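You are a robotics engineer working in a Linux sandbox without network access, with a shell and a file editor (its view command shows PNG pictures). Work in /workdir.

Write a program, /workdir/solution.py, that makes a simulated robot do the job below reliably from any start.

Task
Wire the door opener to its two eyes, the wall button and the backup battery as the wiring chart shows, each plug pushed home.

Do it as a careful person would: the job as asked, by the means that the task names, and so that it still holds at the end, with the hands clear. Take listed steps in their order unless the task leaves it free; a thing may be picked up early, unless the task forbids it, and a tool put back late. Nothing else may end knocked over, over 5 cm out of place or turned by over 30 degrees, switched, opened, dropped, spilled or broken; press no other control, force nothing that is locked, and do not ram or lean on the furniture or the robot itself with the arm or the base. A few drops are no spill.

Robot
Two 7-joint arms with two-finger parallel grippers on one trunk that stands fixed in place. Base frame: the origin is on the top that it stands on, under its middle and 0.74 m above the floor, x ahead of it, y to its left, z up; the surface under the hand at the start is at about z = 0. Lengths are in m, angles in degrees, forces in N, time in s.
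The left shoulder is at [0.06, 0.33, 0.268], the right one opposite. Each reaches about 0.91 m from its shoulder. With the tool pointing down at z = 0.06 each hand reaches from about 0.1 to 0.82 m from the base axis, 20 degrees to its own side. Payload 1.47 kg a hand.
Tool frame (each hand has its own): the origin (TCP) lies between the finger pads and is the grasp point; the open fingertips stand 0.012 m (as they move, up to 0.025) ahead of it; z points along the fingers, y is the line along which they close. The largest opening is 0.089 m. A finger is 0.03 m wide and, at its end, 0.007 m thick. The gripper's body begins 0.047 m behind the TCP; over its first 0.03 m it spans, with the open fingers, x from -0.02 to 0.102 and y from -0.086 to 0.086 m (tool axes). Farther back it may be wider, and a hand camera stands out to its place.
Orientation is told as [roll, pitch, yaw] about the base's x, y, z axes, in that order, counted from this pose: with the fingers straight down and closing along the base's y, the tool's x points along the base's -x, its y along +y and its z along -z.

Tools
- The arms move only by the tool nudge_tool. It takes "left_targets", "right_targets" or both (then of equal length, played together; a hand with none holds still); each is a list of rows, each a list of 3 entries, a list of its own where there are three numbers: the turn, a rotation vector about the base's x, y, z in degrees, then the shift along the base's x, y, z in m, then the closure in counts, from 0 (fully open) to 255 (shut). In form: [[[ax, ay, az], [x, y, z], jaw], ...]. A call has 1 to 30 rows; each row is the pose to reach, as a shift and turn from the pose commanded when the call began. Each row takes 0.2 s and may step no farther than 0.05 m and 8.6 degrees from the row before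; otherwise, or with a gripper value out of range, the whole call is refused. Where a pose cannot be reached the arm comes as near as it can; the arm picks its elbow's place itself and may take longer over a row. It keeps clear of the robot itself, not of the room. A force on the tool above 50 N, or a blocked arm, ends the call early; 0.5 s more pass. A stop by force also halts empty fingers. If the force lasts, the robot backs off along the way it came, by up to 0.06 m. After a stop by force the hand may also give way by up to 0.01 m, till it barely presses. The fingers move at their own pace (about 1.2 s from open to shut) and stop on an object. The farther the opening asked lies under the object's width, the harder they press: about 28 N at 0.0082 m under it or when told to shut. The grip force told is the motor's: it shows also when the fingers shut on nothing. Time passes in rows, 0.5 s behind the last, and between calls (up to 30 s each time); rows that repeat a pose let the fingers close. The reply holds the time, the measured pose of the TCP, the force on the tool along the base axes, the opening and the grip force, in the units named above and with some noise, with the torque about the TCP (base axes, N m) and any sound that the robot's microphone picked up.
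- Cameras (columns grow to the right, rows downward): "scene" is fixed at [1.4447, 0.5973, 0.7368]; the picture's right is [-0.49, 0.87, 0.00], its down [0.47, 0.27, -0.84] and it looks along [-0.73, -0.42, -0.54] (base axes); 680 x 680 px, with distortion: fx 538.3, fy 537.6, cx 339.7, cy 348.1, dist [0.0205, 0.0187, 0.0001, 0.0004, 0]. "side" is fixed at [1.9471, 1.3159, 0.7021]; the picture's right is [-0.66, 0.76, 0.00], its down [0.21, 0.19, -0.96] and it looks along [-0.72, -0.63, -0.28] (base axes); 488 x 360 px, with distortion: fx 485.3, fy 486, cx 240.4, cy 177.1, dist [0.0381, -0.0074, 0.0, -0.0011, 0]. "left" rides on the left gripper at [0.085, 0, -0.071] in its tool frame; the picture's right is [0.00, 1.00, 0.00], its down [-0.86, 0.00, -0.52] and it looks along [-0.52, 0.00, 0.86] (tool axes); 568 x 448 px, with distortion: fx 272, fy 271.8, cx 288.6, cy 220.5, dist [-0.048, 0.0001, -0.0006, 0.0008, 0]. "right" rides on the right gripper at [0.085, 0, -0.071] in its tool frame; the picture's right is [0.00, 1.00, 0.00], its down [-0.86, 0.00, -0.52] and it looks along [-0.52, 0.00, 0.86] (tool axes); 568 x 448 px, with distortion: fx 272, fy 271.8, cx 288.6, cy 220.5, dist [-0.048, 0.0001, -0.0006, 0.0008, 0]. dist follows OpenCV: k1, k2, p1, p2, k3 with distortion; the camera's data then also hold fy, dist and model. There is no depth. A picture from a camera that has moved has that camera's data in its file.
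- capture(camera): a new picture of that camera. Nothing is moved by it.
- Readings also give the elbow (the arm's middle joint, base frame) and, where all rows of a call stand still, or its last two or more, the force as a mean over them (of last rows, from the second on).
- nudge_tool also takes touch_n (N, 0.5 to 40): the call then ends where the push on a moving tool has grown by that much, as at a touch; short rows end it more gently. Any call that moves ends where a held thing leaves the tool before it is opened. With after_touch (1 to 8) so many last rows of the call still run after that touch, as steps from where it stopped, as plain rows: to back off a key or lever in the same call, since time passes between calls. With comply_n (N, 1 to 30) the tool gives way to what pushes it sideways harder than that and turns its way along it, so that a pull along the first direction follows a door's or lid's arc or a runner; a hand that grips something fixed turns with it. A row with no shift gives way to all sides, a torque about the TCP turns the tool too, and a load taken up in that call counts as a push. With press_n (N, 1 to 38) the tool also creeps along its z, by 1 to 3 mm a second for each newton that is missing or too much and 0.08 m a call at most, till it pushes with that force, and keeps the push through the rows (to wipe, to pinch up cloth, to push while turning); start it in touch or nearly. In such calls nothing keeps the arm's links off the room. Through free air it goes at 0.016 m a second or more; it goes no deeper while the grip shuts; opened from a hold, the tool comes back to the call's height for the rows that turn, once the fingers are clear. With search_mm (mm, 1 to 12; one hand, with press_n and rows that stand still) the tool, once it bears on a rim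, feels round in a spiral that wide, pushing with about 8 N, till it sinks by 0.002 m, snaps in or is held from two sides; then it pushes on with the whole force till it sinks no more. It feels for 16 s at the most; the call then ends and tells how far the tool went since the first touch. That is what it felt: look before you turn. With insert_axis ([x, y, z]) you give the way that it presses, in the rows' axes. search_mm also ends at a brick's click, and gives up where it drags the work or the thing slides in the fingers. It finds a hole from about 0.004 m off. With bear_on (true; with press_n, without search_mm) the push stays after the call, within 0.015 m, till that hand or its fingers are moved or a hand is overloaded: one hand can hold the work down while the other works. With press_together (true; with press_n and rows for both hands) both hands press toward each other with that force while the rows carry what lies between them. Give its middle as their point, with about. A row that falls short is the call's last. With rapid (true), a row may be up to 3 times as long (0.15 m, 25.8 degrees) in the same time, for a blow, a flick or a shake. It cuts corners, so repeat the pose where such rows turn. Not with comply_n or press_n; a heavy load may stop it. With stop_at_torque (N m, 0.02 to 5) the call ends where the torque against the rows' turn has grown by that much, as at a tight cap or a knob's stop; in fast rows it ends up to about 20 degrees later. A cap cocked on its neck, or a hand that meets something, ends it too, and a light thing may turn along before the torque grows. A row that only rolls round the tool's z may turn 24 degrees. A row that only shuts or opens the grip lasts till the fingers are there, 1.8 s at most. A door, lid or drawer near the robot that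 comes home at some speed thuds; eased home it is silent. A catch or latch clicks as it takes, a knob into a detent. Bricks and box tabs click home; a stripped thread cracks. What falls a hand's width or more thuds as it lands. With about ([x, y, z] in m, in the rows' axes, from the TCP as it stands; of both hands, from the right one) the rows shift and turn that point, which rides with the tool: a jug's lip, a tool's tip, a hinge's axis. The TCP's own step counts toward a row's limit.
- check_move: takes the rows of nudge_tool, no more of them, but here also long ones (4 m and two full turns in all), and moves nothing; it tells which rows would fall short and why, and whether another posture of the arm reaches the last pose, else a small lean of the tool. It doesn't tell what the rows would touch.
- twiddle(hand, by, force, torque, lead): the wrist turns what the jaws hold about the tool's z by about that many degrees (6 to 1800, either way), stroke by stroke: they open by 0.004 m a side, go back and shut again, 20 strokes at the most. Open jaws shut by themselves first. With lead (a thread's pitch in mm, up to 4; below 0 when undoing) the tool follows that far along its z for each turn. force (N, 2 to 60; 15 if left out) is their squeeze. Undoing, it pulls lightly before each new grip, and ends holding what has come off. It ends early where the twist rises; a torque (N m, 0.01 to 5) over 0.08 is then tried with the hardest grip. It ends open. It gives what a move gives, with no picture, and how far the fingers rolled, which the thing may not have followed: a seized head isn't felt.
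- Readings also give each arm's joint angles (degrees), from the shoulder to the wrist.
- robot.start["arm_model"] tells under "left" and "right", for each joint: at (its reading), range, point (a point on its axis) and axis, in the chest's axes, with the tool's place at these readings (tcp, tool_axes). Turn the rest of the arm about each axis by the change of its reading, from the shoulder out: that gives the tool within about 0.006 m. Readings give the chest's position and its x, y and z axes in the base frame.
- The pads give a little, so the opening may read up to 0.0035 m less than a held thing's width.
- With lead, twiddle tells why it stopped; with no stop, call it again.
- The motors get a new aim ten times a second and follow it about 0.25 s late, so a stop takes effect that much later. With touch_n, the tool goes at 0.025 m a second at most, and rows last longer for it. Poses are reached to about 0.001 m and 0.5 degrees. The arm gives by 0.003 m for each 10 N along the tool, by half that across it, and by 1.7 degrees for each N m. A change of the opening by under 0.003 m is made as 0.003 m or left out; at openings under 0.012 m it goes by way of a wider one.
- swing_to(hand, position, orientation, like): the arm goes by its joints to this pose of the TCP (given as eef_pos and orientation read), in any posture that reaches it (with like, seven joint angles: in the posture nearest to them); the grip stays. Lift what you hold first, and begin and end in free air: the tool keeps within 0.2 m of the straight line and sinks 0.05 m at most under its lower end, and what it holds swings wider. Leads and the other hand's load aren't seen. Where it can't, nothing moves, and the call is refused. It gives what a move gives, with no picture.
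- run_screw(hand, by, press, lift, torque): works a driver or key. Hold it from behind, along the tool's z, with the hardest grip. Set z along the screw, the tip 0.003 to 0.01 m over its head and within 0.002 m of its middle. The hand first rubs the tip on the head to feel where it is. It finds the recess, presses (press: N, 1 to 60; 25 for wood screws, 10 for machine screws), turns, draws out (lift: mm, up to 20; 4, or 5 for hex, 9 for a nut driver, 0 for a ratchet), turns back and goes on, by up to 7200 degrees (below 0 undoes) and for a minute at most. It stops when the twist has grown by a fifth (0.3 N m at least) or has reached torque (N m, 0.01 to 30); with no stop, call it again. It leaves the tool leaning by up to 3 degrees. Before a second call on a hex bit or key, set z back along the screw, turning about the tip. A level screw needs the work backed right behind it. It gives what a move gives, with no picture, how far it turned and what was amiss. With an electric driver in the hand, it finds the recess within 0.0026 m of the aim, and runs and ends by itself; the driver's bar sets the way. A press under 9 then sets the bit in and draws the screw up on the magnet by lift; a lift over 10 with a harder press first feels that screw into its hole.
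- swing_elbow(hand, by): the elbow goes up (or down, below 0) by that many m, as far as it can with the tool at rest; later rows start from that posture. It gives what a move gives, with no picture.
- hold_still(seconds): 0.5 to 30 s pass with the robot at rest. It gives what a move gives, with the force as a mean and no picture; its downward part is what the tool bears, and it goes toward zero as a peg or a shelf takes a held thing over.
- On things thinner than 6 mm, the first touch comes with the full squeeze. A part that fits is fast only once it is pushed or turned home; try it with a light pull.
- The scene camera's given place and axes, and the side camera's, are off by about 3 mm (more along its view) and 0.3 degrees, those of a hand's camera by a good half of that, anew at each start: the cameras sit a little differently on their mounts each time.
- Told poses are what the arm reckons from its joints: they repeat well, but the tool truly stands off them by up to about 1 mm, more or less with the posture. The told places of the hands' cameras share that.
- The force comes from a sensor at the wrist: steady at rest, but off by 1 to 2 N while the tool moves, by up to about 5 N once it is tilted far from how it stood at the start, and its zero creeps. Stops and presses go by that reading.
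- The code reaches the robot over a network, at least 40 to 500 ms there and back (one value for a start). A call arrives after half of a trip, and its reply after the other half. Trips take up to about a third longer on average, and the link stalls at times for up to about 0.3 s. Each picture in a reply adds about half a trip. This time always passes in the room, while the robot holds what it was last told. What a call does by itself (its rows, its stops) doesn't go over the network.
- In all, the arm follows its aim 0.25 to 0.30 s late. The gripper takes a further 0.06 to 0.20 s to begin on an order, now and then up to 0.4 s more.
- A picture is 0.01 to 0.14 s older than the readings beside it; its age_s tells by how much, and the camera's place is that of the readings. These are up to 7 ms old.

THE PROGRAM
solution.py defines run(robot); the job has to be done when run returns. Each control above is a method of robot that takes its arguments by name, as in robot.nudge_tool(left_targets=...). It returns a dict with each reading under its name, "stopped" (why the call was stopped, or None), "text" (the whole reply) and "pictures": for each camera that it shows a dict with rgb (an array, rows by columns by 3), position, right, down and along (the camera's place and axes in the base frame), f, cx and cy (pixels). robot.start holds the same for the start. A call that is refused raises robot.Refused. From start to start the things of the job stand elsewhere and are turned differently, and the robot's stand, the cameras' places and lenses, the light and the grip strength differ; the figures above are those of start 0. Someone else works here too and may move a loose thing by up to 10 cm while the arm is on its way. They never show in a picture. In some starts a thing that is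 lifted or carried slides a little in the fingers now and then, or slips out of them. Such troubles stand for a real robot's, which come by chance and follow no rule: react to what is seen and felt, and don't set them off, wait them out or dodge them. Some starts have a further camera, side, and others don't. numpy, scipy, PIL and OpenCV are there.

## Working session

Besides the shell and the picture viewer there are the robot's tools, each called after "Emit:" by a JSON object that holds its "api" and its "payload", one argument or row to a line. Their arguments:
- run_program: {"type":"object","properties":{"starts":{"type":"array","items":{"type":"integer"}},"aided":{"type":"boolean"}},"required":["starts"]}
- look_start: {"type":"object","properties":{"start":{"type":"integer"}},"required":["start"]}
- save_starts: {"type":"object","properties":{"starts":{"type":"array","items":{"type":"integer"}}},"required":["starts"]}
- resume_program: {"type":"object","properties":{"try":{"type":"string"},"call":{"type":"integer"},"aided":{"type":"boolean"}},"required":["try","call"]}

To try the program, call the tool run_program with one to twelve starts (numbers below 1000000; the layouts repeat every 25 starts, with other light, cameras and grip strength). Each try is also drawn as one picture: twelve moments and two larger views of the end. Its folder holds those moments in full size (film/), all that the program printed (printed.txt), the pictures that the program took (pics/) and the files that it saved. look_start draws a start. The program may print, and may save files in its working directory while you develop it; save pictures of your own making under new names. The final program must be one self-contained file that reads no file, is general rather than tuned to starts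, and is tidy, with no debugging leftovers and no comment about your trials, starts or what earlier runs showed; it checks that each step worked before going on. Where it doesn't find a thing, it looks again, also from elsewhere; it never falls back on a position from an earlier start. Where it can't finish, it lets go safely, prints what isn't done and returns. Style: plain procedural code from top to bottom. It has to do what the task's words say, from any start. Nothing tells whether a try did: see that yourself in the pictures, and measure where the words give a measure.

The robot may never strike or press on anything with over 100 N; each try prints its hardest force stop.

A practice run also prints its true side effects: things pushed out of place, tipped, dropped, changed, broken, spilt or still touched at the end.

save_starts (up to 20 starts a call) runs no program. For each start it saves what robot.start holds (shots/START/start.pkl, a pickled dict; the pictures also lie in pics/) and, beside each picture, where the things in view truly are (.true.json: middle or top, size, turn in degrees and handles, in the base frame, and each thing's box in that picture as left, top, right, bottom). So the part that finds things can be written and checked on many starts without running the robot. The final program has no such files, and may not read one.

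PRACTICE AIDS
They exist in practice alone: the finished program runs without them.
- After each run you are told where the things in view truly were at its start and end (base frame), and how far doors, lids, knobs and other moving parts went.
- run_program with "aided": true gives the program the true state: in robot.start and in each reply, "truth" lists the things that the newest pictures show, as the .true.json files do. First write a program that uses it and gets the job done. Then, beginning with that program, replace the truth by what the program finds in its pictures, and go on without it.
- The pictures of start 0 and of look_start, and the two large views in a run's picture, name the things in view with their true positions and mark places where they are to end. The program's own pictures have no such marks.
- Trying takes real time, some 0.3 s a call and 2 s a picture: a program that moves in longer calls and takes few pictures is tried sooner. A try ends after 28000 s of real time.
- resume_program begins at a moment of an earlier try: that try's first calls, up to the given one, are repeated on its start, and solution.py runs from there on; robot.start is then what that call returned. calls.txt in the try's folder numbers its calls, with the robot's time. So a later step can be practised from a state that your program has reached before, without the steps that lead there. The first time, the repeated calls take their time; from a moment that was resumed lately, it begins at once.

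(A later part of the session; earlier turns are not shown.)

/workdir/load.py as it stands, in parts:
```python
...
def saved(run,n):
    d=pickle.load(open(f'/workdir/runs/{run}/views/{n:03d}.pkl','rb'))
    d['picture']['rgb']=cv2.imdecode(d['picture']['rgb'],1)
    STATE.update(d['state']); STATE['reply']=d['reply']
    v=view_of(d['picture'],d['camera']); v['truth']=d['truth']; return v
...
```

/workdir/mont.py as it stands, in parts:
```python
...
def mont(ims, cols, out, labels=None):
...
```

```bash
cd /workdir && cat src/e_arm.py src/f_setup.py src/g_pick.py
```

```text
# ---------------------------------------------------------------- moving the arm

def reading(name, hand=None):
    return STATE["reply"][f"{hand or STATE['hand']}_{name}"]


def tool_pose(hand=None):
    in_base = np.array(reading("eef_pos", hand)), turn("xyz", reading("orientation", hand)) @ TOOL_DOWN
    return chain(inverse(STATE["board"]), in_base)


def hand_turn(yaw, tilt, roll=0.0):
    """The tool over a plug that lies at this yaw: leaning back toward the cable, the camera behind."""
    return turn("ZYX", [yaw, -roll, -tilt]) @ turn("z", -90) @ TOOL_DOWN


def shoulder(hand=None):
    point = np.add(STATE["model"][hand or STATE["hand"]]["point"][1], STATE["reply"]["chest position"])
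    return place(inverse(STATE["board"]), point)


def strain(pose, hand=None):
    """By how many m the pose lies beyond the arm's easy reach, or too near its column; below 0 it is fine."""
    axis = pose[1][:, 2]
    wrist = pose[0] - WRIST_BACK * axis - shoulder(hand)
    stretch = np.linalg.norm(wrist - WRIST_ASIDE * unit(wrist - (wrist @ axis) * axis))
    parts = place(pose, [(0, 0, 0), (0.05, 0, -0.08), (0, 0, -WRIST_BACK)]) - shoulder(hand)
    return max(stretch - EASY_STRETCH, EASY_NEARNESS - np.linalg.norm(parts[:, :2], axis=1).min())


def leaned(pose, pivot, slack=0.0):
    """The pose, leaned about the pivot toward or away from the arm as little as easy reach asks."""
    across = unit(np.cross(pivot - shoulder(), (0, 0, 1)))
    options = []
    for lean in sorted(range(-40, 41, 2), key=abs):
        rotation = Rotation.from_rotvec(lean * across, degrees=True).as_matrix()
        options.append((pivot + rotation @ (pose[0] - pivot), rotation @ pose[1]))
        if strain(options[-1]) <= slack:
            break
    return min(options, key=strain)


def yaw_of(pose):
    return np.degrees(np.arctan2(pose[1][1, 1], pose[1][0, 1]))


def wrist_angle(pose, hand=None):
    """About how far the last joint is turned in this pose, counted on from the yaw at the sockets."""
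    outward = pose[0] - WRIST_BACK * pose[1][:, 2] - shoulder(hand)
    return wrap(90 - np.degrees(np.arctan2(outward[1], outward[0]))) + yaw_of(pose)


HAND_POINTS = np.vstack([filled(box, 0.013) for box in HAND_BOXES])


def clearance(pose, points=HAND_POINTS):
    """The least gap between the hand and what stands on the board."""
    points, boxes = place(pose, points), solids()[:, None]
    gaps = np.maximum(boxes[..., 0::2] - points, points - boxes[..., 1::2])
    return np.linalg.norm(np.maximum(gaps, 0), axis=2).min()


def steps_through(path, start, step, degrees=7.5):
    """Poses that lead in small steps from the start through those of the path."""
    rows, last = [], start
    for pose in path:
        twist = Rotation.from_matrix(pose[1] @ last[1].T).as_rotvec(degrees=True)
        count = int(max(1, np.ceil(np.linalg.norm(pose[0] - last[0]) / step), np.ceil(np.linalg.norm(twist) / degrees)))
        for part in np.arange(1, count + 1) / count:
            rows.append((last[0] + part * (pose[0] - last[0]),
                         Rotation.from_rotvec(part * twist, degrees=True).as_matrix() @ last[1]))
        last = pose
    return rows


def as_targets(poses, start, jaw):
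    to_base = STATE["board"][1]
    return [[(to_base @ Rotation.from_matrix(rotation @ start[1].T).as_rotvec(degrees=True)).tolist(),
             (to_base @ (position - start[0])).tolist(), jaw] for position, rotation in poses]


def move(path, opening=None, step=0.04, **options):
    """Move the working hand through the poses; True if nothing stopped it."""
    if opening is not None:
        STATE["jaw"] = int(round(255 * (1 - opening / FULL_OPENING)))
    poses = steps_through(path, tool_pose(), step)
    for first in range(0, len(poses), 30):
        targets = as_targets(poses[first:first + 30], tool_pose(), STATE["jaw"])
        STATE["reply"] = STATE["robot"].nudge_tool(**{STATE["hand"] + "_targets": targets}, **options)
        log("move", len(targets), options)  # DBG
        if STATE["reply"]["stopped"]:
            return False
    return True


def in_reach(path):
    """Whether the arm can follow the path from where it stands."""
    poses = steps_through(path, tool_pose(), 1.0, 60)
    targets = as_targets(poses[:-1:1 + len(poses) // 29] + poses[-1:], tool_pose(), STATE["jaw"])
    text = STATE["robot"].check_move(**{STATE["hand"] + "_targets": targets})["text"]
    note("check", text)  # DBG
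    return "short" not in text


def route(start, goal, height):
    """A path to the goal that rises to the height (of the TCP), turns on the way and keeps clear of the board."""
    twist = yaw_of(goal) - yaw_of(start)
    rest = Rotation.from_matrix(turn("z", -twist) @ goal[1] @ start[1].T).as_rotvec()
    best = None
    for higher, outward in ((0, 0), (0, 0.04), (0.02, 0.08), (0.05, 0.12), (0.12, 0.10)):
        first, last = (np.append(pose[0][:2], max(pose[0][2], height + higher)) for pose in (start, goal))
        path = []
        for part in np.linspace(0, 1, 9):
            position = first + part * (last - first) + (0, outward * min(1, 4 * part, 4 - 4 * part), 0)
            rotation = turn("z", part * twist) @ Rotation.from_rotvec(part * rest).as_matrix() @ start[1]
            slack = max(strain(start), strain(goal), 0) + 0.006
            path.append(leaned((position, rotation), position, slack))
        gap = min(clearance(pose) for pose in steps_through(path, path[0], 0.02, 10))
        if best is None or gap > best[0]:
            best = gap, path
        if gap > min(0.02, 0.8 * clearance(start), 0.8 * clearance(goal)):
            break
    path = [best[1][0], *best[1][1:-1], best[1][-1], goal]
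    return [pose for pose, before in zip(path, [start] + path)
            if pose is goal or np.abs(pose[0] - before[0]).max() > 0.004 or np.abs(pose[1] - before[1]).max() > 0.04]


def travel(goal, opening=None, height=0.10):
    return move(route(tool_pose(), goal, height), opening)


def swing(hand, pose):
    """Take an arm to the pose by its joints, into the plain posture with the elbow up."""
    position, rotation = chain(STATE["board"], pose)
    outward = position - WRIST_BACK * rotation[:, 2] - place(STATE["board"], shoulder(hand))
    sense = -np.sign(STATE["model"][hand]["axis"][0][2])
    like = [-sense * np.degrees(np.arctan2(outward[1], outward[0])), 10, 0, 110, 0, 70,
            sense * wrap(wrist_angle(pose, hand))]
    orientation = Rotation.from_matrix(rotation @ TOOL_DOWN).as_euler("xyz", degrees=True)
    STATE["reply"] = STATE["robot"].swing_to(hand=hand, position=position.tolist(), orientation=orientation.tolist(),
                                             like=[float(angle) for angle in like])
    log("swing", hand, np.round(like), STATE["reply"][hand + "_joint angles"])  # DBG


def view_of(picture, camera):
    """The picture as a view in the board's frame."""
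    view = make_view(picture)
    view["camera"] = chain(inverse(STATE["board"]), view["camera"])
    if camera in STATE["mount"]:
        view["tool"] = tool_pose(camera)
        view["camera"] = shifted(view["camera"], view["tool"][1] @ STATE["mount"][camera])
        hide_hand(view, view["tool"], reading("gripper_width", camera))
    return view


def look(camera=None):
    camera = camera or STATE["hand"]
    reply = STATE["robot"].capture(camera=camera)
    view = view_of(reply["pictures"][camera], camera)
    keep(view, reply)  # DBG
    return view


def viewpoint(target, yaw, tilt, distance, drop=0.0):
    """The tool pose from which the camera sees the target just above the fingers, or higher by the drop."""
    rotation = hand_turn(yaw, tilt)
    sight = turn("y", -31 + drop) @ (0, 0, 1)
    return leaned((np.array(target) - rotation @ (CAMERA_PLACE + distance * sight), rotation), np.array(target))


# ---------------------------------------------------------------- getting ready

def holding_pose(name, grip):
    """The tool's pose when the plug that it holds (grip: its pose in the tool frame) is home in the socket."""
    return chain((socket_point(name), np.eye(3)), inverse(grip))


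def find_board(start):
    """Find the board roughly, from the first pictures or else from new ones; True if found."""
    views = [view_of(picture, camera) for camera, picture in start["pictures"].items() if camera != "side"]
    for yaw in (None, 35, -35):
        if yaw is not None:
            for hand in STATE["mount"]:
                swing(hand, (shoulder(hand) + turn("z", yaw) @ (0.3, 0, 0.2), turn("z", yaw + 20) @ TOOL_DOWN))
            views += [look(camera) for camera in ("scene", *STATE["mount"])]
        board, fit = spot_board(views)
        note("board", board[0], angles(board[1])[0], fit)  # DBG
        if fit > 0.56:
            STATE["board"] = board
            return True
    return False


def choose_hand():
    """Take the hand that best reaches all sockets, and park the other one."""
    def worst(hand):
        return max(strain((socket_point(name) + (0, 0.03, 0.02), hand_turn(0, TILT)), hand) for name in SOCKETS)

    STATE["hand"], idle = sorted(STATE["mount"], key=worst)
    away = np.sign(place(STATE["board"], shoulder(idle))[1])
    spot = place(STATE["board"], shoulder(idle)) * (1, 1, 0) + (0.28, 0.04 * away, 0.44)
    swing(idle, chain(inverse(STATE["board"]), (spot, turn("z", -40 * away) @ TOOL_DOWN)))


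def measure_board():
    """Set the board's frame by the sockets, seen from near; True if they were found."""
    swing(STATE["hand"], viewpoint((0, 0, SOCKET_Z), 0, 10, 0.33))
    for distance in (0.24, 0.29):
        views = []
        for x in (-0.225, 0.0, 0.225):
            move([viewpoint((x, 0, SOCKET_Z), 0, 18, distance, 2)], FULL_OPENING)
            views.append(look())
        shift = mount_shift(views)
        STATE["mount"][STATE["hand"]] += shift
        for view in views:
            view["camera"] = shifted(view["camera"], view["tool"][1] @ shift)
        for reach, step in ((0.022, 0.001), (0.003, 0.0002), (0.001, 0.0001)):
            board, fits = fit_sockets(views, reach, step)
            STATE["board"] = chain(STATE["board"], board)
            for view in views:
                view["camera"] = chain(inverse(board), view["camera"])
        note("mount", shift * 1e3, "board", STATE["board"][0] * 1e3, angles(STATE["board"][1])[0], np.array(fits))  # DBG
        if np.sum(np.array(fits) > 0.6) >= 4:
            return True
    return False


# ---------------------------------------------------------------- picking a plug up

def hand_over(plug, spin=0.0, tilt=TILT, roll=0.0, aside=0.0, opening=0.026):
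    """The tool's pose with the open fingers round the plug and their lowest corner on the table."""
    yaw, pitch, _ = angles(plug[1])
    rotation = hand_turn(yaw + spin, tilt - pitch * np.cos(np.radians(spin)), roll)
    tips = corners((-FINGER_HALF, FINGER_HALF, -opening / 2 - 0.0065, opening / 2 + 0.0065, 0, 0)) @ rotation.T
    middle = place(plug, (aside, 0.0168 if abs(spin) < 90 else 0.013, 0))
    level = max(0.0, middle[2] - PLUG_HALF - 0.002)
    return np.append(middle[:2], level - tips[:, 2].min()) - FINGER_TIP * rotation[:, 2], rotation


def grasp_options():
    """Ways to take a plug, the plainest first: cost, whether the plug can go straight to its socket, and form."""
    options = []
    for back, spin, tilt, roll, aside in itertools.product((0, 180), (0, 12, -12, 24, -24), (TILT, 26, 33, 8, 0, -15),
                                                           (0, 8, -8, 16, -16, 26, -26), (0, 0.003, -0.003)):
        direct = not back and tilt >= TILT and abs(roll) <= 8
        cost = abs(spin) / 12 + abs(roll) / 5 + 150 * abs(aside) + (abs(tilt - TILT) / 7 if direct else 8 + abs(tilt) / 15)
        opening = 0.025 + 0.030 * abs(np.sin(np.radians(spin))) + 0.015 * abs(np.sin(np.radians(roll)))
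        options.append((cost, direct, (back + spin, tilt, roll, aside, opening)))
    return sorted(options, key=lambda option: option[0])


GRASPS = grasp_options()


def backed(pose, distance):
    return shifted(pose, -distance * pose[1][:, 2])


def rank_grasps(plug, clutter, count=3):
    """The cheapest grasps that the arm can reach: cost, direct, pose and opening."""
    ranked = []
    for cost, direct, form in GRASPS:
        if len(ranked) >= count and cost > ranked[count - 1][0]:
            break
        pose, opening = hand_over(plug, *form), form[4]
        over = max(strain(pose), strain(backed(pose, 0.04)))
        if over > 0.014 or abs(wrist_angle(pose)) > 160:
            continue
        x, y, z = np.abs(place(inverse(pose), clutter).T * [[1], [1], [0]]) + [[0], [0], [1]] * place(inverse(pose), clutter).T
        along = (x < FINGER_HALF + 0.001) & (z < FINGER_TIP)
        under = along & (y > opening / 2 - 0.001) & (y < opening / 2 + np.where(z > 0.012, 0.008, 0.014))
        between = along & (y <= opening / 2 - 0.001)
        cost += 200 * max(over, 0) + 0.25 * under.sum() + 0.5 * between.sum()
        if clearance(pose) > 0.004 and clearance(backed(pose, 0.04)) > 0.004:
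            ranked = sorted(ranked + [(cost, direct, pose, opening, form)], key=lambda grasp: grasp[0])
    return ranked[:count]


def study(colour, numbers):
    """Look at a plug from near, from three sides. Gives its pose and the clutter round it, or None if it is gone."""
    target = middle_of(numbers)
    yaws = sorted(np.arange(-150, 151, 10), key=lambda yaw: abs(wrap(yaw - numbers[3])) + 0.5 * abs(yaw))

    def poses(yaw):
        sides = ((-0.045, 0, 0.22, 0), (0.045, 0, 0.22, 0), (0.0, 16, 0.185, 2))
        return [viewpoint(target + turn("z", yaw) @ (aside, 0, 0), yaw, tilt, distance, drop)
                for aside, tilt, distance, drop in sides]

    def usable(yaw):
        return all(abs(wrist_angle(pose)) < 150 and clearance(pose) > 0.012 for pose in poses(yaw))

    views = []
    for pose in poses(next(filter(usable, yaws), 0)):
        travel(pose, 0.03, 0.085)
        views.append(look())
    area = (target[0] - 0.035, target[0] + 0.035, target[1] - 0.035, target[1] + 0.035)
    found = find_plugs(views, colour, area) or find_plugs(views[2:], colour, area)
    if not found:
        return None
    flat = min(found, key=lambda other: np.linalg.norm(middle_of(other) - target))
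    tilted = fit_plug(views, colour, flat, TILTED)
    lies_flat = abs(middle_of(tilted)[2] - PLUG_HALF) < 0.002 and abs(tilted[4]) < 4.5
    note("study", colour, flat, tilted, lies_flat)  # DBG
    plug = posed(flat if lies_flat else tilted * (1, 1, 1, 1, 1, 0))
    return plug, clutter_around(views, colour, plug)


def held_view(grip):
    """A new picture of the held plug, in the frame of the plug as it should lie in the fingers."""
    view = look()
    frame = chain(view["tool"], grip)
    return view, dict(view, camera=chain(inverse(frame), view["camera"]), open=np.ones_like(view["open"]))


def held_ends(view, colour):
    """Rows of the held plug's front and rear edge in the picture, counted from where they should be."""
    ends = grid([-0.0045, -0.0035, 0.0035, 0.0045], [0], [0])[:, 0, 0]
    rows = []
    for points, way in ((ends + (0, 0.0, 0.0068), 1), (ends * 1.35 + (0, 0.026, -0.0070), -1)):
        offsets, falls = find_edges(view["tint"][colour], project(view, points), np.tile([0.0, way], (4, 1)), 9)
        rows.append(way * np.median(offsets) if np.median(falls) > 0.012 else np.nan)
    return np.array(rows)


def holds_plug():
    return 0.0125 < reading("gripper_width") < 0.0168


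def take_plug(colour, plug, pose, opening):
    """Close the fingers on the plug. Gives its pose in the tool frame, or None with the hand lifted clear."""
    above = backed(pose, 0.04)
    travel(above, opening, 0.07)
    view = look()
    numbers = np.append(plug[0], angles(plug[1]))
    again = fit_plug([view], colour, numbers, LYING)
    likeness = plug_likeness([view], colour, posed(again))
    note("again", (again - numbers)[:2] * 1e3, (again - numbers)[3], likeness)  # DBG
    if (likeness or 0) < 0.4 or np.linalg.norm(middle_of(again) - middle_of(numbers)) > 0.004:
        return None
    move([backed(pose, 0.02), backed(pose, 0.012)], touch_n=4)
    if not STATE["reply"]["stopped"]:
        move([backed(pose, -0.004)], step=0.002, touch_n=3)
    early = (tool_pose()[0] - pose[0])[2]
    note("touch", early * 1e3)  # DBG
    if early > 0.005:
        move([above])
        return None
    move([backed(tool_pose(), 0.0012 if STATE["reply"]["stopped"] else 0.0)])
    move([tool_pose()], 0.0)
    if holds_plug():
        tool = tool_pose()
        grip = chain(inverse(tool), plug)
        lengthwise = unit(grip[1][:, 1] * (1, 0, 1))
        across = np.array([0.0, np.sign(grip[1][1, 0]), 0.0])
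        middle = place(grip, (0, 0.015, 0)) * (1, 0, 1)
        return middle - 0.015 * lengthwise, np.stack([across, lengthwise, np.cross(across, lengthwise)], 1)
    note("missed", reading("gripper_width"))  # DBG
    move([tool_pose()], opening)
    move([above])
    return None
```

```bash
cd /workdir && cat src/h_plug.py src/y_debug.py src/z_run.py load.py show.py
```

```text
# ---------------------------------------------------------------- pushing a plug home

def seat_pose(name, grip):
    """The tool's pose at the socket; a round plug is rolled about its axis as far as the arm's reach asks."""
    rolls = sorted(range(-36, 37, 2), key=abs) if SOCKETS[name][1] != "modular" else [0]
    poses = [chain((socket_point(name), turn("y", roll)), inverse(grip)) for roll in rolls]
    return min(poses, key=lambda pose: max(0, strain(pose), strain(shifted(pose, (0, 0.05, 0)))))


def snapped():
    return "snap" in STATE["reply"]["text"]


def push(seat, force):
    """Push the held plug toward its socket till it bears with this force; True if it snapped in."""
    start = tool_pose()
    goal = np.array([start[0][0], seat[0][1] - 0.004 - 0.0009 * force, start[0][2]])
    if move([(goal, seat[1])], step=0.0025, touch_n=force):
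        heard = snapped()
        slack = goal - tool_pose()[0]
        move([shifted(tool_pose(), -slack * (0, 1, 0))], step=0.004)
        return heard
    return snapped()


def feel_for_hole():
    still = [[[0, 0, 0], [0, 0, 0], STATE["jaw"]]] * 3
    STATE["reply"] = STATE["robot"].nudge_tool(**{STATE["hand"] + "_targets": still}, press_n=20, search_mm=5,
                                               insert_axis=(-STATE["board"][1][:, 1]).tolist())
    log("search")  # DBG
    return snapped()


def plug_in(colour, name, grip, ends):
    """Push the held plug, which stands before its socket, home; True if it snapped in."""
    seat, tip = seat_pose(name, grip), TIP_LENGTH[SOCKETS[name][1]]
    view, in_hand = held_view(grip)
    note("ends", ends, held_ends(in_hand, colour), truth_of(colour, chain(tool_pose(), grip)))  # DBG
    match = socket_match(dict(view, open=np.ones_like(view["open"])), name, 0.003, 0.008, 0.008)
    if match is not None:  # DBG
        note("socket", (np.array(np.unravel_index(match.argmax(), match.shape)) - len(match) // 2) * 0.25, match.max())  # DBG
    seat = shifted(seat, (0, 0, 0.0004))
    for gap in (0.016, 0.008, 0.003):
        move([shifted(seat, (0, tip + gap, 0))])
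    note("aim", (tool_pose()[0] - seat[0]) * 1e3)  # DBG
    home = push(seat, 8)
    note("first", (tool_pose()[0] - seat[0]) * 1e3, home)  # DBG
    if not home and (tool_pose()[0] - seat[0])[1] > tip - 0.0035:
        home = feel_for_hole()
        note("searched", (tool_pose()[0] - seat[0]) * 1e3, home)  # DBG
    for force in (16, 25, 33, 40):
        if not home and holds_plug() and (tool_pose()[0] - seat[0])[1] < tip - 0.002:
            home = push(seat, force)
            note("pushed", force, (tool_pose()[0] - seat[0]) * 1e3, home)  # DBG
    return home


def let_go():
    move([tool_pose()], 0.025)
    move([backed(tool_pose(), 0.035)])


def drag_point(grip, name, partner):
    """Where to carry the held plug first, so that its cable draws the partner into easy reach; None if needless."""
    way = unit(np.array([np.sign(SOCKETS[name][0] - partner[0]), 0.33, 0]))
    yaw = np.degrees(np.arctan2(-way[0], way[1]))
    for distance in np.arange(0, 0.25, 0.01):
        drawn = posed([*(partner[:3] + distance * way), yaw, 0, 0])
        if strain(hand_over(drawn)) < -0.015:
            break
    if distance == 0 and strain(hand_over(posed(partner))) < 0:
        return None
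    exit_point = drawn[0] + (PLUG_LENGTH + CABLE_LENGTH - 0.025) * way
    return chain((np.append(exit_point[:2] - (0, PLUG_LENGTH), 0.06), np.eye(3)), inverse(grip))


def wire_one(colour, numbers, name, partner):
    """Take the plug and push it home in the socket."""
    found = study(colour, numbers)
    if found is None:
        return
    plug, clutter = found
    grasps = rank_grasps(plug, clutter)
    note("grasps", len(clutter), [(round(g[0], 1), g[1], np.round(g[4], 3).tolist()) for g in grasps])  # DBG
    if not grasps or not grasps[0][1]:
        return
    grip = take_plug(colour, plug, *grasps[0][2:4])
    if grip is None:
        return
    ends = held_ends(held_view(grip)[1], colour)
    note("grip", grip[0] * 1e3, ends, truth_of(colour, chain(tool_pose(), grip)))  # DBG
    seat = seat_pose(name, grip)
    stops = [shifted(seat, (0, TIP_LENGTH[SOCKETS[name][1]] + 0.028, 0))]
    pull = None if partner is None else drag_point(grip, name, partner)
    for stop in ([] if pull is None else [pull]) + stops:
        if not travel(stop, height=0.10) or not holds_plug():
            return let_go()
    if plug_in(colour, name, grip, ends):
        STATE["home"].append(name)
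    let_go()


import pickle, os, time  # DBG
LOG = []  # DBG
def log(*words):  # DBG
    r = STATE["reply"]; h = STATE.get("hand") or "left"; p = tool_pose(h)  # DBG
    e = Rotation.from_matrix(p[1] @ TOOL_DOWN @ turn("z", 90)).as_euler("ZYX", degrees=True) * (1, -1, -1)  # DBG
    extra = [l for l in r["text"].split("\n") if not l.startswith(("right", "left", "chest", "time"))]  # DBG
    line = " ".join([f"{r['time']:.1f}", *map(str, words), "|", str((p[0] * 1e3).round(1).tolist()), str(e[[0, 2, 1]].round(1).tolist()), "F", str((STATE["board"][1].T @ r[h + "_contact_force"]).round(1).tolist()), "w", str(r[h + "_gripper_width"]), "J", str(np.round(r[h + "_joint angles"]).astype(int).tolist()), *extra])  # DBG
    with open("log.txt", "a") as f: f.write(line + "\n")  # DBG
def note(*words):  # DBG
    words = [(w.round(4).tolist() if isinstance(w, np.ndarray) else round(float(w), 4) if isinstance(w, float) else w) for w in words]  # DBG
    with open("log.txt", "a") as f: f.write("   # " + " ".join(map(str, words)) + "\n")  # DBG
def keep(view, reply):  # DBG
    n = len(LOG); LOG.append(n); os.makedirs("views", exist_ok=True)  # DBG
    cam, pic = next(iter(reply["pictures"].items()))  # DBG
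    with open(f"views/{n:03d}.pkl", "wb") as f: pickle.dump(dict(picture=dict(pic, rgb=cv2.imencode(".png", pic["rgb"])[1]), camera=cam, truth=reply.get("truth"), state={k: v for k, v in STATE.items() if k not in ("robot", "dbg", "reply", "views")}, reply={k: v for k, v in STATE["reply"].items() if k != "pictures"}), f)  # DBG
    note("view", n, cam)  # DBG
    view["n"] = n; STATE["truth"] = reply.get("truth")  # DBG
def truth_of(colour, pose):  # DBG
    best = None  # DBG
    for t in STATE.get("truth") or []:  # DBG
        if t["name"] == colour + " plug":  # DBG
            L = max(t["size"]); c = place(inverse(STATE["board"]), t["centre"]); d = c - place(pose, (0, 0.04 - L / 2, 0))  # DBG
            if best is None or np.linalg.norm(d) < np.linalg.norm(best[0]): best = d, t  # DBG
    return None if best is None else ("true-told", (best[0] * 1e3).round(1).tolist(), best[1]["yaw"], best[1]["tilt"])  # DBG


# ---------------------------------------------------------------- the job

def survey(x):
    travel(viewpoint((x, 0.10, 0), 0, -8, 0.38, 8))
    return look()


def next_step(colour):
    free = sorted((name for name in CHART[colour] if name not in STATE["home"]), key=lambda name: SOCKETS[name][0])
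    side = np.sign(sum(SOCKETS[name][0] for name in CHART[colour]))
    views, plugs = [], []
    for x in (0.2 * side, 0.0, -0.2 * side):
        views.append(survey(x))
        plugs = find_plugs(views, colour)[:len(free)]
        if len(plugs) == len(free):
            break
    note("plugs", colour, *plugs)  # DBG
    if not plugs:
        return
    plugs.sort(key=lambda numbers: middle_of(numbers)[0])
    if len(plugs) == 1:
        return wire_one(colour, plugs[0], min(free, key=lambda name: abs(SOCKETS[name][0] - plugs[0][0])), None)
    pairs = [(plugs[0], free[0], plugs[1]), (plugs[1], free[1], plugs[0])]
    wire_one(colour, *max(pairs, key=lambda pair: abs(SOCKETS[pair[1]][0] - pair[2][0])
                          - 5 * max(0, strain(hand_over(posed(pair[0]))))))


def run(robot):
    STATE.update(robot=robot, reply=robot.start, model=robot.start["arm_model"], board=posed(np.zeros(6)),
                 mount={"left": np.zeros(3), "right": np.zeros(3)}, hand="left", jaw=0, home=[])
    find_board(robot.start)
    choose_hand()
    measure_board()
    for colour in ("red", "yellow", "green", "orange"):
        for _ in range(4):
            if not set(CHART[colour]) <= set(STATE["home"]):
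                next_step(colour)
    survey(0.0)
    print("not home:", [name for name in SOCKETS if name not in STATE["home"]])
import pickle,sys,glob,json,time
for _f in sorted(glob.glob('/workdir/src/*.py')): exec(compile(open(_f).read(),_f,'exec'))
np.set_printoptions(precision=3,suppress=True,linewidth=200)
from mont import mont
from geo import loadpic
def hand_view(path,board=None,opening=0.0888,hand='left',s=0,shift=np.zeros(3)):
    d=pickle.load(open(f'/workdir/shots/{s}/start.pkl','rb'))
    v0=make_view(d['pictures'][hand]); t0=(np.array(d[hand+'_eef_pos']),turn('xyz',d[hand+'_orientation'])@TOOL_DOWN)
    mount=chain(inverse(t0),v0['camera'])
    v=make_view(loadpic(path))
    if board is not None: v['camera']=chain(inverse(board),v['camera'])
    v['tool']=chain(v['camera'],inverse(mount))
    v['camera']=shifted(v['camera'],v['tool'][1]@shift)
    hide_hand(v,v['tool'],opening)
    return v
def saved(run,n):
    d=pickle.load(open(f'/workdir/runs/{run}/views/{n:03d}.pkl','rb'))
    d['picture']['rgb']=cv2.imdecode(d['picture']['rgb'],1)
    STATE.update(d['state']); STATE['reply']=d['reply']
    v=view_of(d['picture'],d['camera']); v['truth']=d['truth']; return v
def note(*a): pass
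# show.py run [n ...] : saved views (default: the surveys)
exec(open('load.py').read())
import re
run=sys.argv[1]; ns=[int(a) for a in sys.argv[2:] if a.isdigit()]
if not ns:
    last=None
    for l in open(f'runs/{run}/log.txt'):
        m=re.match(r'\s+# view (\d+)',l)
        if m: last=int(m.group(1))
        if l.startswith('   # plugs'): ns.append(last)
    ns.append(last)
ims=[saved(run,n)['rgb'][:(448 if 'full' in sys.argv else 300),:,::-1] for n in ns]
mont(ims,3,'v/a.png',ns)
```

```bash
cd /workdir && python show.py 007_start2 full && ls runs && cat runs/007_start2/log.txt | cut -c1-220 | head -80
```

```text
003_start0
004_start0
005_start0
006_start0
006_start13
006_start2
006_start9
007_start0
007_start2
   # board [0.562, 0.156, 0.0] 0.5 0.7502
9.8 swing right [ -8.  10.   0. 110.   0.  70. 132.] [-9.7, -32.7, 0.9, 111.3, 0.4, 101.4, 131.1] | [-227.9, 168.0, 415.7] [89.5, -0.1, -0.0] F [0.1, 0.2, 0.1] w 0.0889 J [69, -51, -33, 115, -26, 109, -142]
15.2 swing left [  1.  10.   0. 110.   0.  70.  92.] [-3.4, 5.5, 5.5, 108.4, 10.4, 66.1, 88.4] | [-0.3, 120.5, 243.6] [-0.0, 10.0, -0.0] F [0.2, 0.1, 0.1] w 0.0889 J [-3, 6, 6, 108, 10, 66, 88]
17.2 move 7 {} | [-224.7, 72.5, 172.5] [0.2, 17.9, 0.3] F [0.2, -0.1, 0.2] w 0.0889 J [2, -35, 7, 159, 26, 56, 83]
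   # view 0 left
19.5 move 6 {} | [0.4, 72.9, 172.1] [0.0, 17.9, -0.2] F [0.1, -0.0, 0.0] w 0.0889 J [-1, 10, 6, 115, 21, 55, 83]
   # view 1 left
22.4 move 6 {} | [212.0, 75.5, 171.6] [-0.2, 19.5, 5.6] F [0.0, 0.3, 0.3] w 0.0889 J [0, 52, 4, 52, 17, 70, 87]
   # view 2 left
   # mount [2.5384, -0.0472, 0.1697] board [564.9994, 155.6262, 0.0] 0.0034 [0.8263999819755554, 0.9362000226974487, 0.8794000148773193, 0.8996999859809875, 0.9236999750137329, 0.9107000231742859, 0.8730999827384949, 0.8
26.4 move 9 {} | [171.0, 127.4, 281.7] [0.1, -7.3, 6.1] F [-0.0, -0.3, 0.3] w 0.0889 J [11, 42, -8, 50, -3, 83, 96]
   # view 3 left
   # plugs red [0.0238, 0.0491, 0.0075, -1.0229, 0.0, 0.0] [0.155, 0.0492, 0.0075, 1.3027, 0.0, -0.0001]
29.3 move 9 {} | [109.4, 92.6, 124.7] [0.1, 0.1, -0.0] F [-0.2, 0.3, 0.1] w 0.0296 J [11, 35, -5, 86, 3, 59, 96]
   # view 4 left
32.0 move 9 {} | [195.4, 93.4, 125.0] [0.1, 0.4, 1.7] F [-0.1, -0.1, 0.1] w 0.0296 J [9, 56, -5, 51, 4, 72, 95]
   # view 5 left
34.8 move 9 {} | [155.0, 93.8, 93.8] [-0.0, 16.1, 0.6] F [0.1, 0.1, 0.3] w 0.0296 J [0, 46, 3, 74, 16, 60, 84]
   # view 6 left
   # study red [0.155, 0.0497, 0.0075, 0.2195, 0.0001, 0.0001] [0.155, 0.0503, 0.0082, 0.1095, -0.593, 1.1983] True
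   # grasps 130 [(np.float64(0.0), True, [0.0, 19.0, 0.0, 0.0, 0.025]), (np.float64(0.4), True, [0.0, 19.0, 0.0, 0.003, 0.025]), (np.float64(0.4), True, [0.0, 19.0, 0.0, -0.003, 0.025])]
36.5 move 1 {} | [154.8, 87.6, 65.8] [-0.1, 18.7, 0.1] F [0.1, 0.2, 0.3] w 0.025 J [-1, 49, 4, 74, 18, 58, 82]
   # view 7 left
   # again [0.064, -0.1864] 0.1363 1.0
38.6 move 2 {'touch_n': 4} | [155.2, 78.0, 39.7] [0.4, 19.1, -0.2] F [0.1, -0.0, 0.2] w 0.025 J [0, 51, 5, 74, 19, 55, 82]
40.9 move 9 {'touch_n': 3} | [155.0, 74.9, 29.3] [0.4, 19.1, -0.2] F [-0.6, 0.3, 1.3] w 0.025 J [0, 52, 5, 74, 19, 54, 82] stopped in row 9 (left hand): the force on the tool changed by as much as was asked; the commande
   # touch 1.2513
41.8 move 1 {} | [155.1, 75.1, 30.1] [0.4, 19.1, -0.2] F [0.2, 0.3, 0.3] w 0.025 J [0, 52, 5, 74, 19, 54, 82]
43.1 move 1 {} | [155.1, 75.1, 30.0] [-0.1, 19.1, -0.2] F [0.3, 0.2, 0.4] w 0.0148 J [0, 52, 5, 74, 19, 55, 82]
   # view 8 left
   # grip [-16.5668, 0.0, 29.5474] [0.902, -0.4338] ('true-told', [-0.0, -0.4, 0.5], 180.0, 90)
47.0 move 11 {} | [187.8, 62.5, 73.4] [0.1, 19.1, -0.0] F [-0.0, -0.1, -0.1] w 0.0148 J [2, 57, 4, 58, 18, 65, 86]
   # view 9 left
   # ends [0.902, -0.4338] [2.144, -0.4838] ('true-told', [0.2, -0.8, 0.1], -180.0, 90)
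   # socket [0.0, 0.5] 0.74504524
48.1 move 1 {} | [188.0, 52.4, 72.7] [0.1, 19.0, -0.0] F [0.0, 0.2, 0.3] w 0.0148 J [2, 58, 4, 57, 18, 65, 87]
49.0 move 1 {} | [188.3, 43.3, 72.5] [0.1, 19.0, -0.0] F [0.0, 0.3, 0.4] w 0.0148 J [3, 58, 4, 57, 17, 65, 88]
50.0 move 1 {} | [187.5, 38.1, 73.2] [0.1, 19.1, -0.0] F [0.2, 0.4, 0.4] w 0.0148 J [4, 58, 4, 57, 17, 64, 88]
   # aim [-0.4971, 12.7396, 0.2999]
52.4 move 10 {'touch_n': 8} | [188.2, 29.7, 72.8] [0.4, 18.5, 0.3] F [2.6, -0.3, -0.4] w 0.0148 J [5, 58, 4, 57, 17, 64, 89] stopped in row 8 (left hand): the force on the tool changed by as much as was asked; the comman
   # first [0.2024, 4.3396, -0.1001] False
55.1 move 10 {'touch_n': 16} | [188.7, 25.1, 72.4] [-0.2, 19.3, 0.1] F [2.1, 1.5, -0.8] w 0.0148 J [4, 59, 4, 56, 18, 64, 89] heard: snap stopped in row 10 (left hand): the force on the tool changed by as much as was ask
   # pushed 16 [0.7021, -0.2604, -0.5001] True
57.2 move 1 {} | [187.3, 24.9, 73.4] [-0.2, 19.7, -0.2] F [0.1, 0.3, 0.4] w 0.025 J [4, 58, 4, 56, 18, 65, 89]
58.1 move 1 {} | [187.2, 38.1, 104.1] [-0.3, 19.7, -0.4] F [-0.4, 0.5, -0.8] w 0.025 J [3, 56, 4, 55, 18, 69, 89]
60.6 move 9 {} | [170.7, 126.5, 285.6] [-0.0, -7.4, 6.1] F [0.0, 0.1, 0.1] w 0.025 J [11, 42, -9, 49, -2, 84, 95]
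   # view 10 left
   # plugs red [0.0232, 0.0492, 0.0075, -4.3691, 0.0, 0.0]
63.4 move 9 {} | [-20.7, 92.6, 124.9] [-0.2, 0.1, 0.1] F [0.3, 0.3, 0.2] w 0.03 J [16, 11, -7, 121, 2, 48, 98]
   # view 11 left
66.2 move 9 {} | [69.6, 93.0, 124.2] [-0.2, 0.1, 0.1] F [-0.1, 0.1, 0.1] w 0.03 J [14, 27, -7, 98, 4, 55, 95]
   # view 12 left
68.8 move 9 {} | [24.3, 93.3, 93.6] [0.1, 16.1, -0.1] F [0.1, 0.2, 0.3] w 0.03 J [4, 22, -1, 113, 23, 47, 78]
   # view 13 left
   # study red [0.0243, 0.0495, 0.0075, -3.2723, 0.0, 0.0001] [0.0243, 0.0497, 0.008, -3.3391, -0.721, 1.9442] True
   # grasps 133 [(np.float64(0.0), True, [0.0, 19.0, 0.0, 0.0, 0.025]), (np.float64(0.4), True, [0.0, 19.0, 0.0, 0.003, 0.025]), (np.float64(0.4), True, [0.0, 19.0, 0.0, -0.003, 0.025])]
70.6 move 1 {} | [26.1, 87.2, 66.1] [-3.2, 18.9, 0.1] F [0.0, 0.3, 0.5] w 0.025 J [2, 26, 2, 112, 26, 45, 71]
   # view 14 left
   # again [0.1473, -0.2587] 0.0864 1.0
72.7 move 2 {'touch_n': 4} | [26.3, 77.8, 40.1] [-3.2, 18.9, 0.1] F [0.3, 0.3, 0.3] w 0.025 J [3, 29, 2, 112, 27, 42, 70]
74.9 move 9 {'touch_n': 3} | [25.5, 74.6, 29.0] [-3.2, 18.9, -0.0] F [0.2, 0.2, 0.9] w 0.025 J [3, 30, 2, 112, 28, 40, 70] stopped in row 8 (left hand): the force on the tool changed by as much as was asked; the commande
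   # touch 0.9513
75.8 move 1 {} | [25.5, 74.8, 30.1] [-3.2, 18.9, 0.1] F [0.1, 0.4, 0.3] w 0.025 J [3, 30, 2, 112, 28, 40, 70]
77.3 move 1 {} | [26.0, 75.3, 29.9] [-3.2, 19.3, -0.2] F [0.0, 0.1, 0.4] w 0.0148 J [2, 30, 3, 112, 28, 41, 70]
   # view 15 left
   # grip [-16.9883, -0.0, 29.6838] [-0.3753, -2.0514] ('true-told', [0.7, -0.1, 0.5], 177.0, 90)
80.4 move 11 {} | [81.8, 63.9, 73.8] [-0.1, 19.0, -0.1] F [0.2, 0.1, 0.1] w 0.0148 J [4, 34, 1, 98, 25, 50, 78]
   # view 16 left
   # ends [-0.3753, -2.0514] [-0.5561, -3.5228] ('true-told', [-0.7, -0.8, -1.3], 180.0, 90)
   # socket [-0.5, -0.5] 0.83609146
81.6 move 1 {} | [80.1, 51.9, 71.8] [-0.1, 19.3, 0.3] F [-0.1, 0.3, 0.4] w 0.0148 J [5, 34, 1, 98, 25, 48, 79]
82.4 move 1 {} | [81.0, 43.5, 72.4] [-0.2, 19.3, -0.6] F [0.1, 0.4, 0.0] w 0.0148 J [6, 35, 1, 97, 25, 49, 80]
83.3 move 1 {} | [81.1, 39.1, 72.7] [0.4, 19.3, 0.2] F [0.2, 0.3, 0.0] w 0.0148 J [6, 34, 1, 98, 25, 48, 81]
   # aim [0.103, 13.2242, -0.1005]
85.5 move 10 {'touch_n': 8} | [81.0, 30.5, 72.6] [0.6, 18.9, 0.2] F [0.1, 0.9, 0.1] w 0.0148 J [7, 34, 1, 98, 25, 48, 82] stopped in row 8 (left hand): the force on the tool changed by as much as was asked; the commanded
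   # first [0.0025, 4.6242, -0.2005] False
88.1 move 10 {'touch_n': 16} | [81.7, 25.3, 72.2] [-0.3, 19.4, -0.0] F [2.3, 1.2, -2.3] w 0.0148 J [7, 35, 2, 97, 25, 48, 82] heard: snap stopped in row 10 (left hand): the force on the tool changed by as much as was ask
   # pushed 16 [0.7021, -0.5758, -0.6005] True
89.4 move 1 {} | [81.2, 25.0, 73.3] [-0.7, 19.7, -0.3] F [0.1, 0.1, 0.4] w 0.025 J [7, 35, 2, 97, 25, 49, 81]
90.4 move 1 {} | [80.9, 37.4, 106.2] [-0.5, 19.6, 0.1] F [-0.1, 0.4, 0.4] w 0.025 J [6, 31, 1, 97, 24, 52, 82]
```

View /workdir/v/a.png

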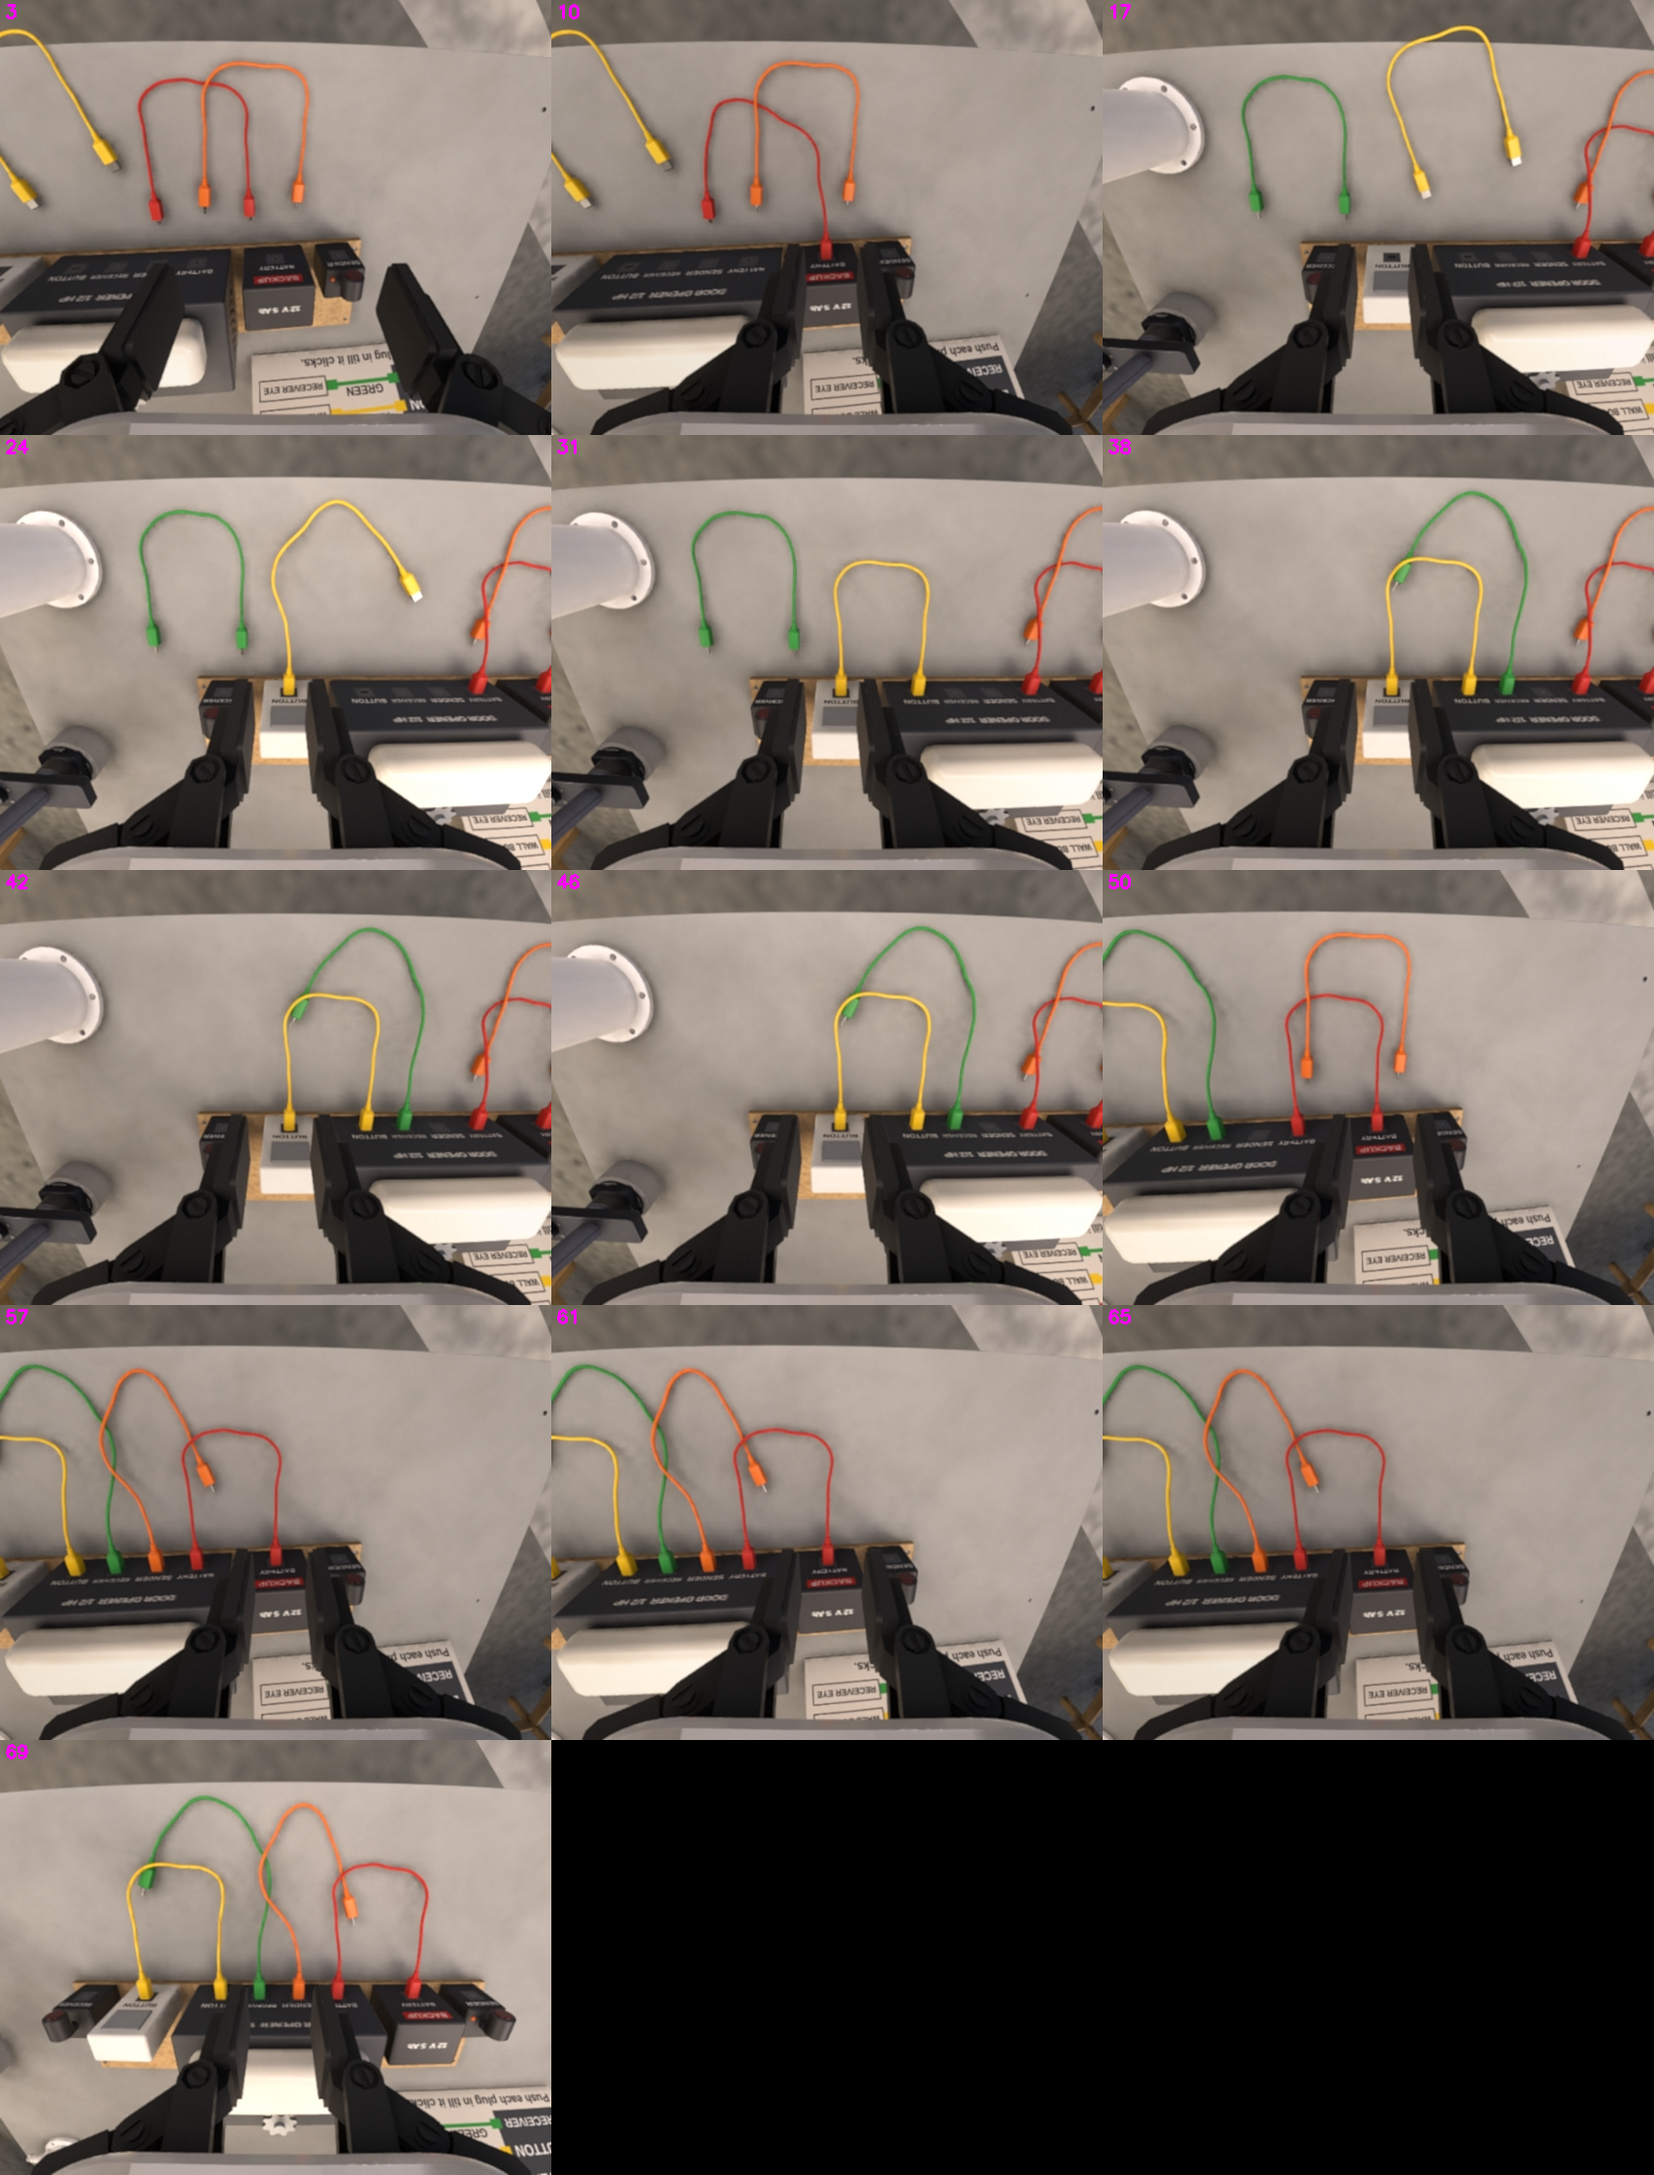

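View /workdir/start0/pics/000_scene.png

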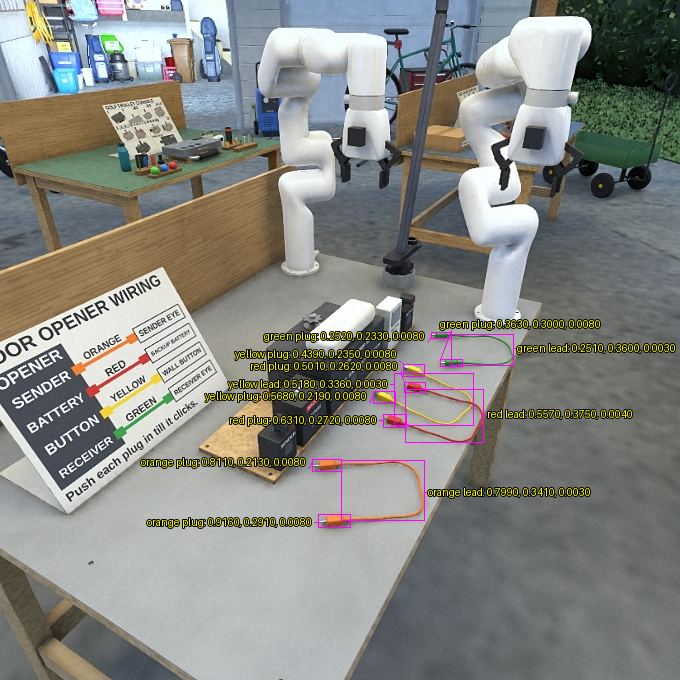

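```bash
cd /workdir && grep -n "grip\|ends\|socket \|view" runs/007_start2/log.txt | grep -B1 "grip\|ends" | grep -v "^--" | cut -c1-170; cat mont.py; cat > t14.py <<'E'
exec(open('load.py').read())
ims=[];ns=[8,9,22,23,29,30,36,37,55,56]
for n in ns:
    v=saved('007_start2',n); ims.append(cv2.resize(v['rgb'][130:330,190:390,::-1],None,fx=2,fy=2,interpolation=cv2.INTER_CUBIC))
mont(ims,4,'v/a.png',ns)
E
python t14.py
```

```text
30:   # view 8 left
31:   # grip [-16.5668, 0.0, 29.5474] [0.902, -0.4338] ('true-told', [-0.0, -0.4, 0.5], 180.0, 90)
33:   # view 9 left
34:   # ends [0.902, -0.4338] [2.144, -0.4838] ('true-told', [0.2, -0.8, 0.1], -180.0, 90)
65:   # view 15 left
66:   # grip [-16.9883, -0.0, 29.6838] [-0.3753, -2.0514] ('true-told', [0.7, -0.1, 0.5], 177.0, 90)
68:   # view 16 left
69:   # ends [-0.3753, -2.0514] [-0.5561, -3.5228] ('true-told', [-0.7, -0.8, -1.3], 180.0, 90)
100:   # view 22 left
101:   # grip [-16.118, 0.0, 29.2406] [2.7513, 0.423] ('true-told', [0.8, -1.0, 0.5], -158.0, 90)
103:   # view 23 left
104:   # ends [2.7513, 0.423] [1.5777, 0.4793] ('true-told', [0.6, -1.7, 0.5], 180.0, 90)
135:   # view 29 left
136:   # grip [-16.8014, 0.0, 29.4147] [1.4761, 0.4694] ('true-told', [0.8, -1.3, 0.5], -143.0, 90)
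138:   # view 30 left
139:   # ends [1.4761, 0.4694] [1.2456, -0.4699] ('true-told', [0.2, -1.0, -0.1], -180.0, 90)
170:   # view 36 left
171:   # grip [-16.1935, 0.0, 28.9951] [1.139, -0.8238] ('true-told', [0.0, -0.7, 0.5], 179.0, 90)
174:   # view 37 left
175:   # ends [1.139, -0.8238] [1.5828, -1.0066] ('true-told', [0.0, -1.9, -1.2], 180.0, 93)
237:   # view 55 left
238:   # grip [-15.1975, 0.0, 37.2992] [2.3192, -2.0077] ('true-told', [-0.2, -3.7, 0.5], 158.0, 90)
241:   # view 56 left
242:   # ends [2.3192, -2.0077] [4.1932, -1.2981] ('true-told', [1.2, -4.2, -0.1], -171.0, 90)
import sys, cv2, numpy as np
def mont(ims, cols, out, labels=None):
    h=max(i.shape[0] for i in ims); w=max(i.shape[1] for i in ims)
    rows=(len(ims)+cols-1)//cols
    M=np.zeros((rows*h,cols*w,3),np.uint8)
    for k,i in enumerate(ims):
        if i.ndim==2: i=cv2.cvtColor(i,cv2.COLOR_GRAY2BGR)
        M[k//cols*h:k//cols*h+i.shape[0],k%cols*w:k%cols*w+i.shape[1]]=i
        if labels is not None: cv2.putText(M,str(labels[k]),(k%cols*w+5,k//cols*h+18),0,0.6,(255,0,255),2)
    cv2.imwrite(out,M)
```

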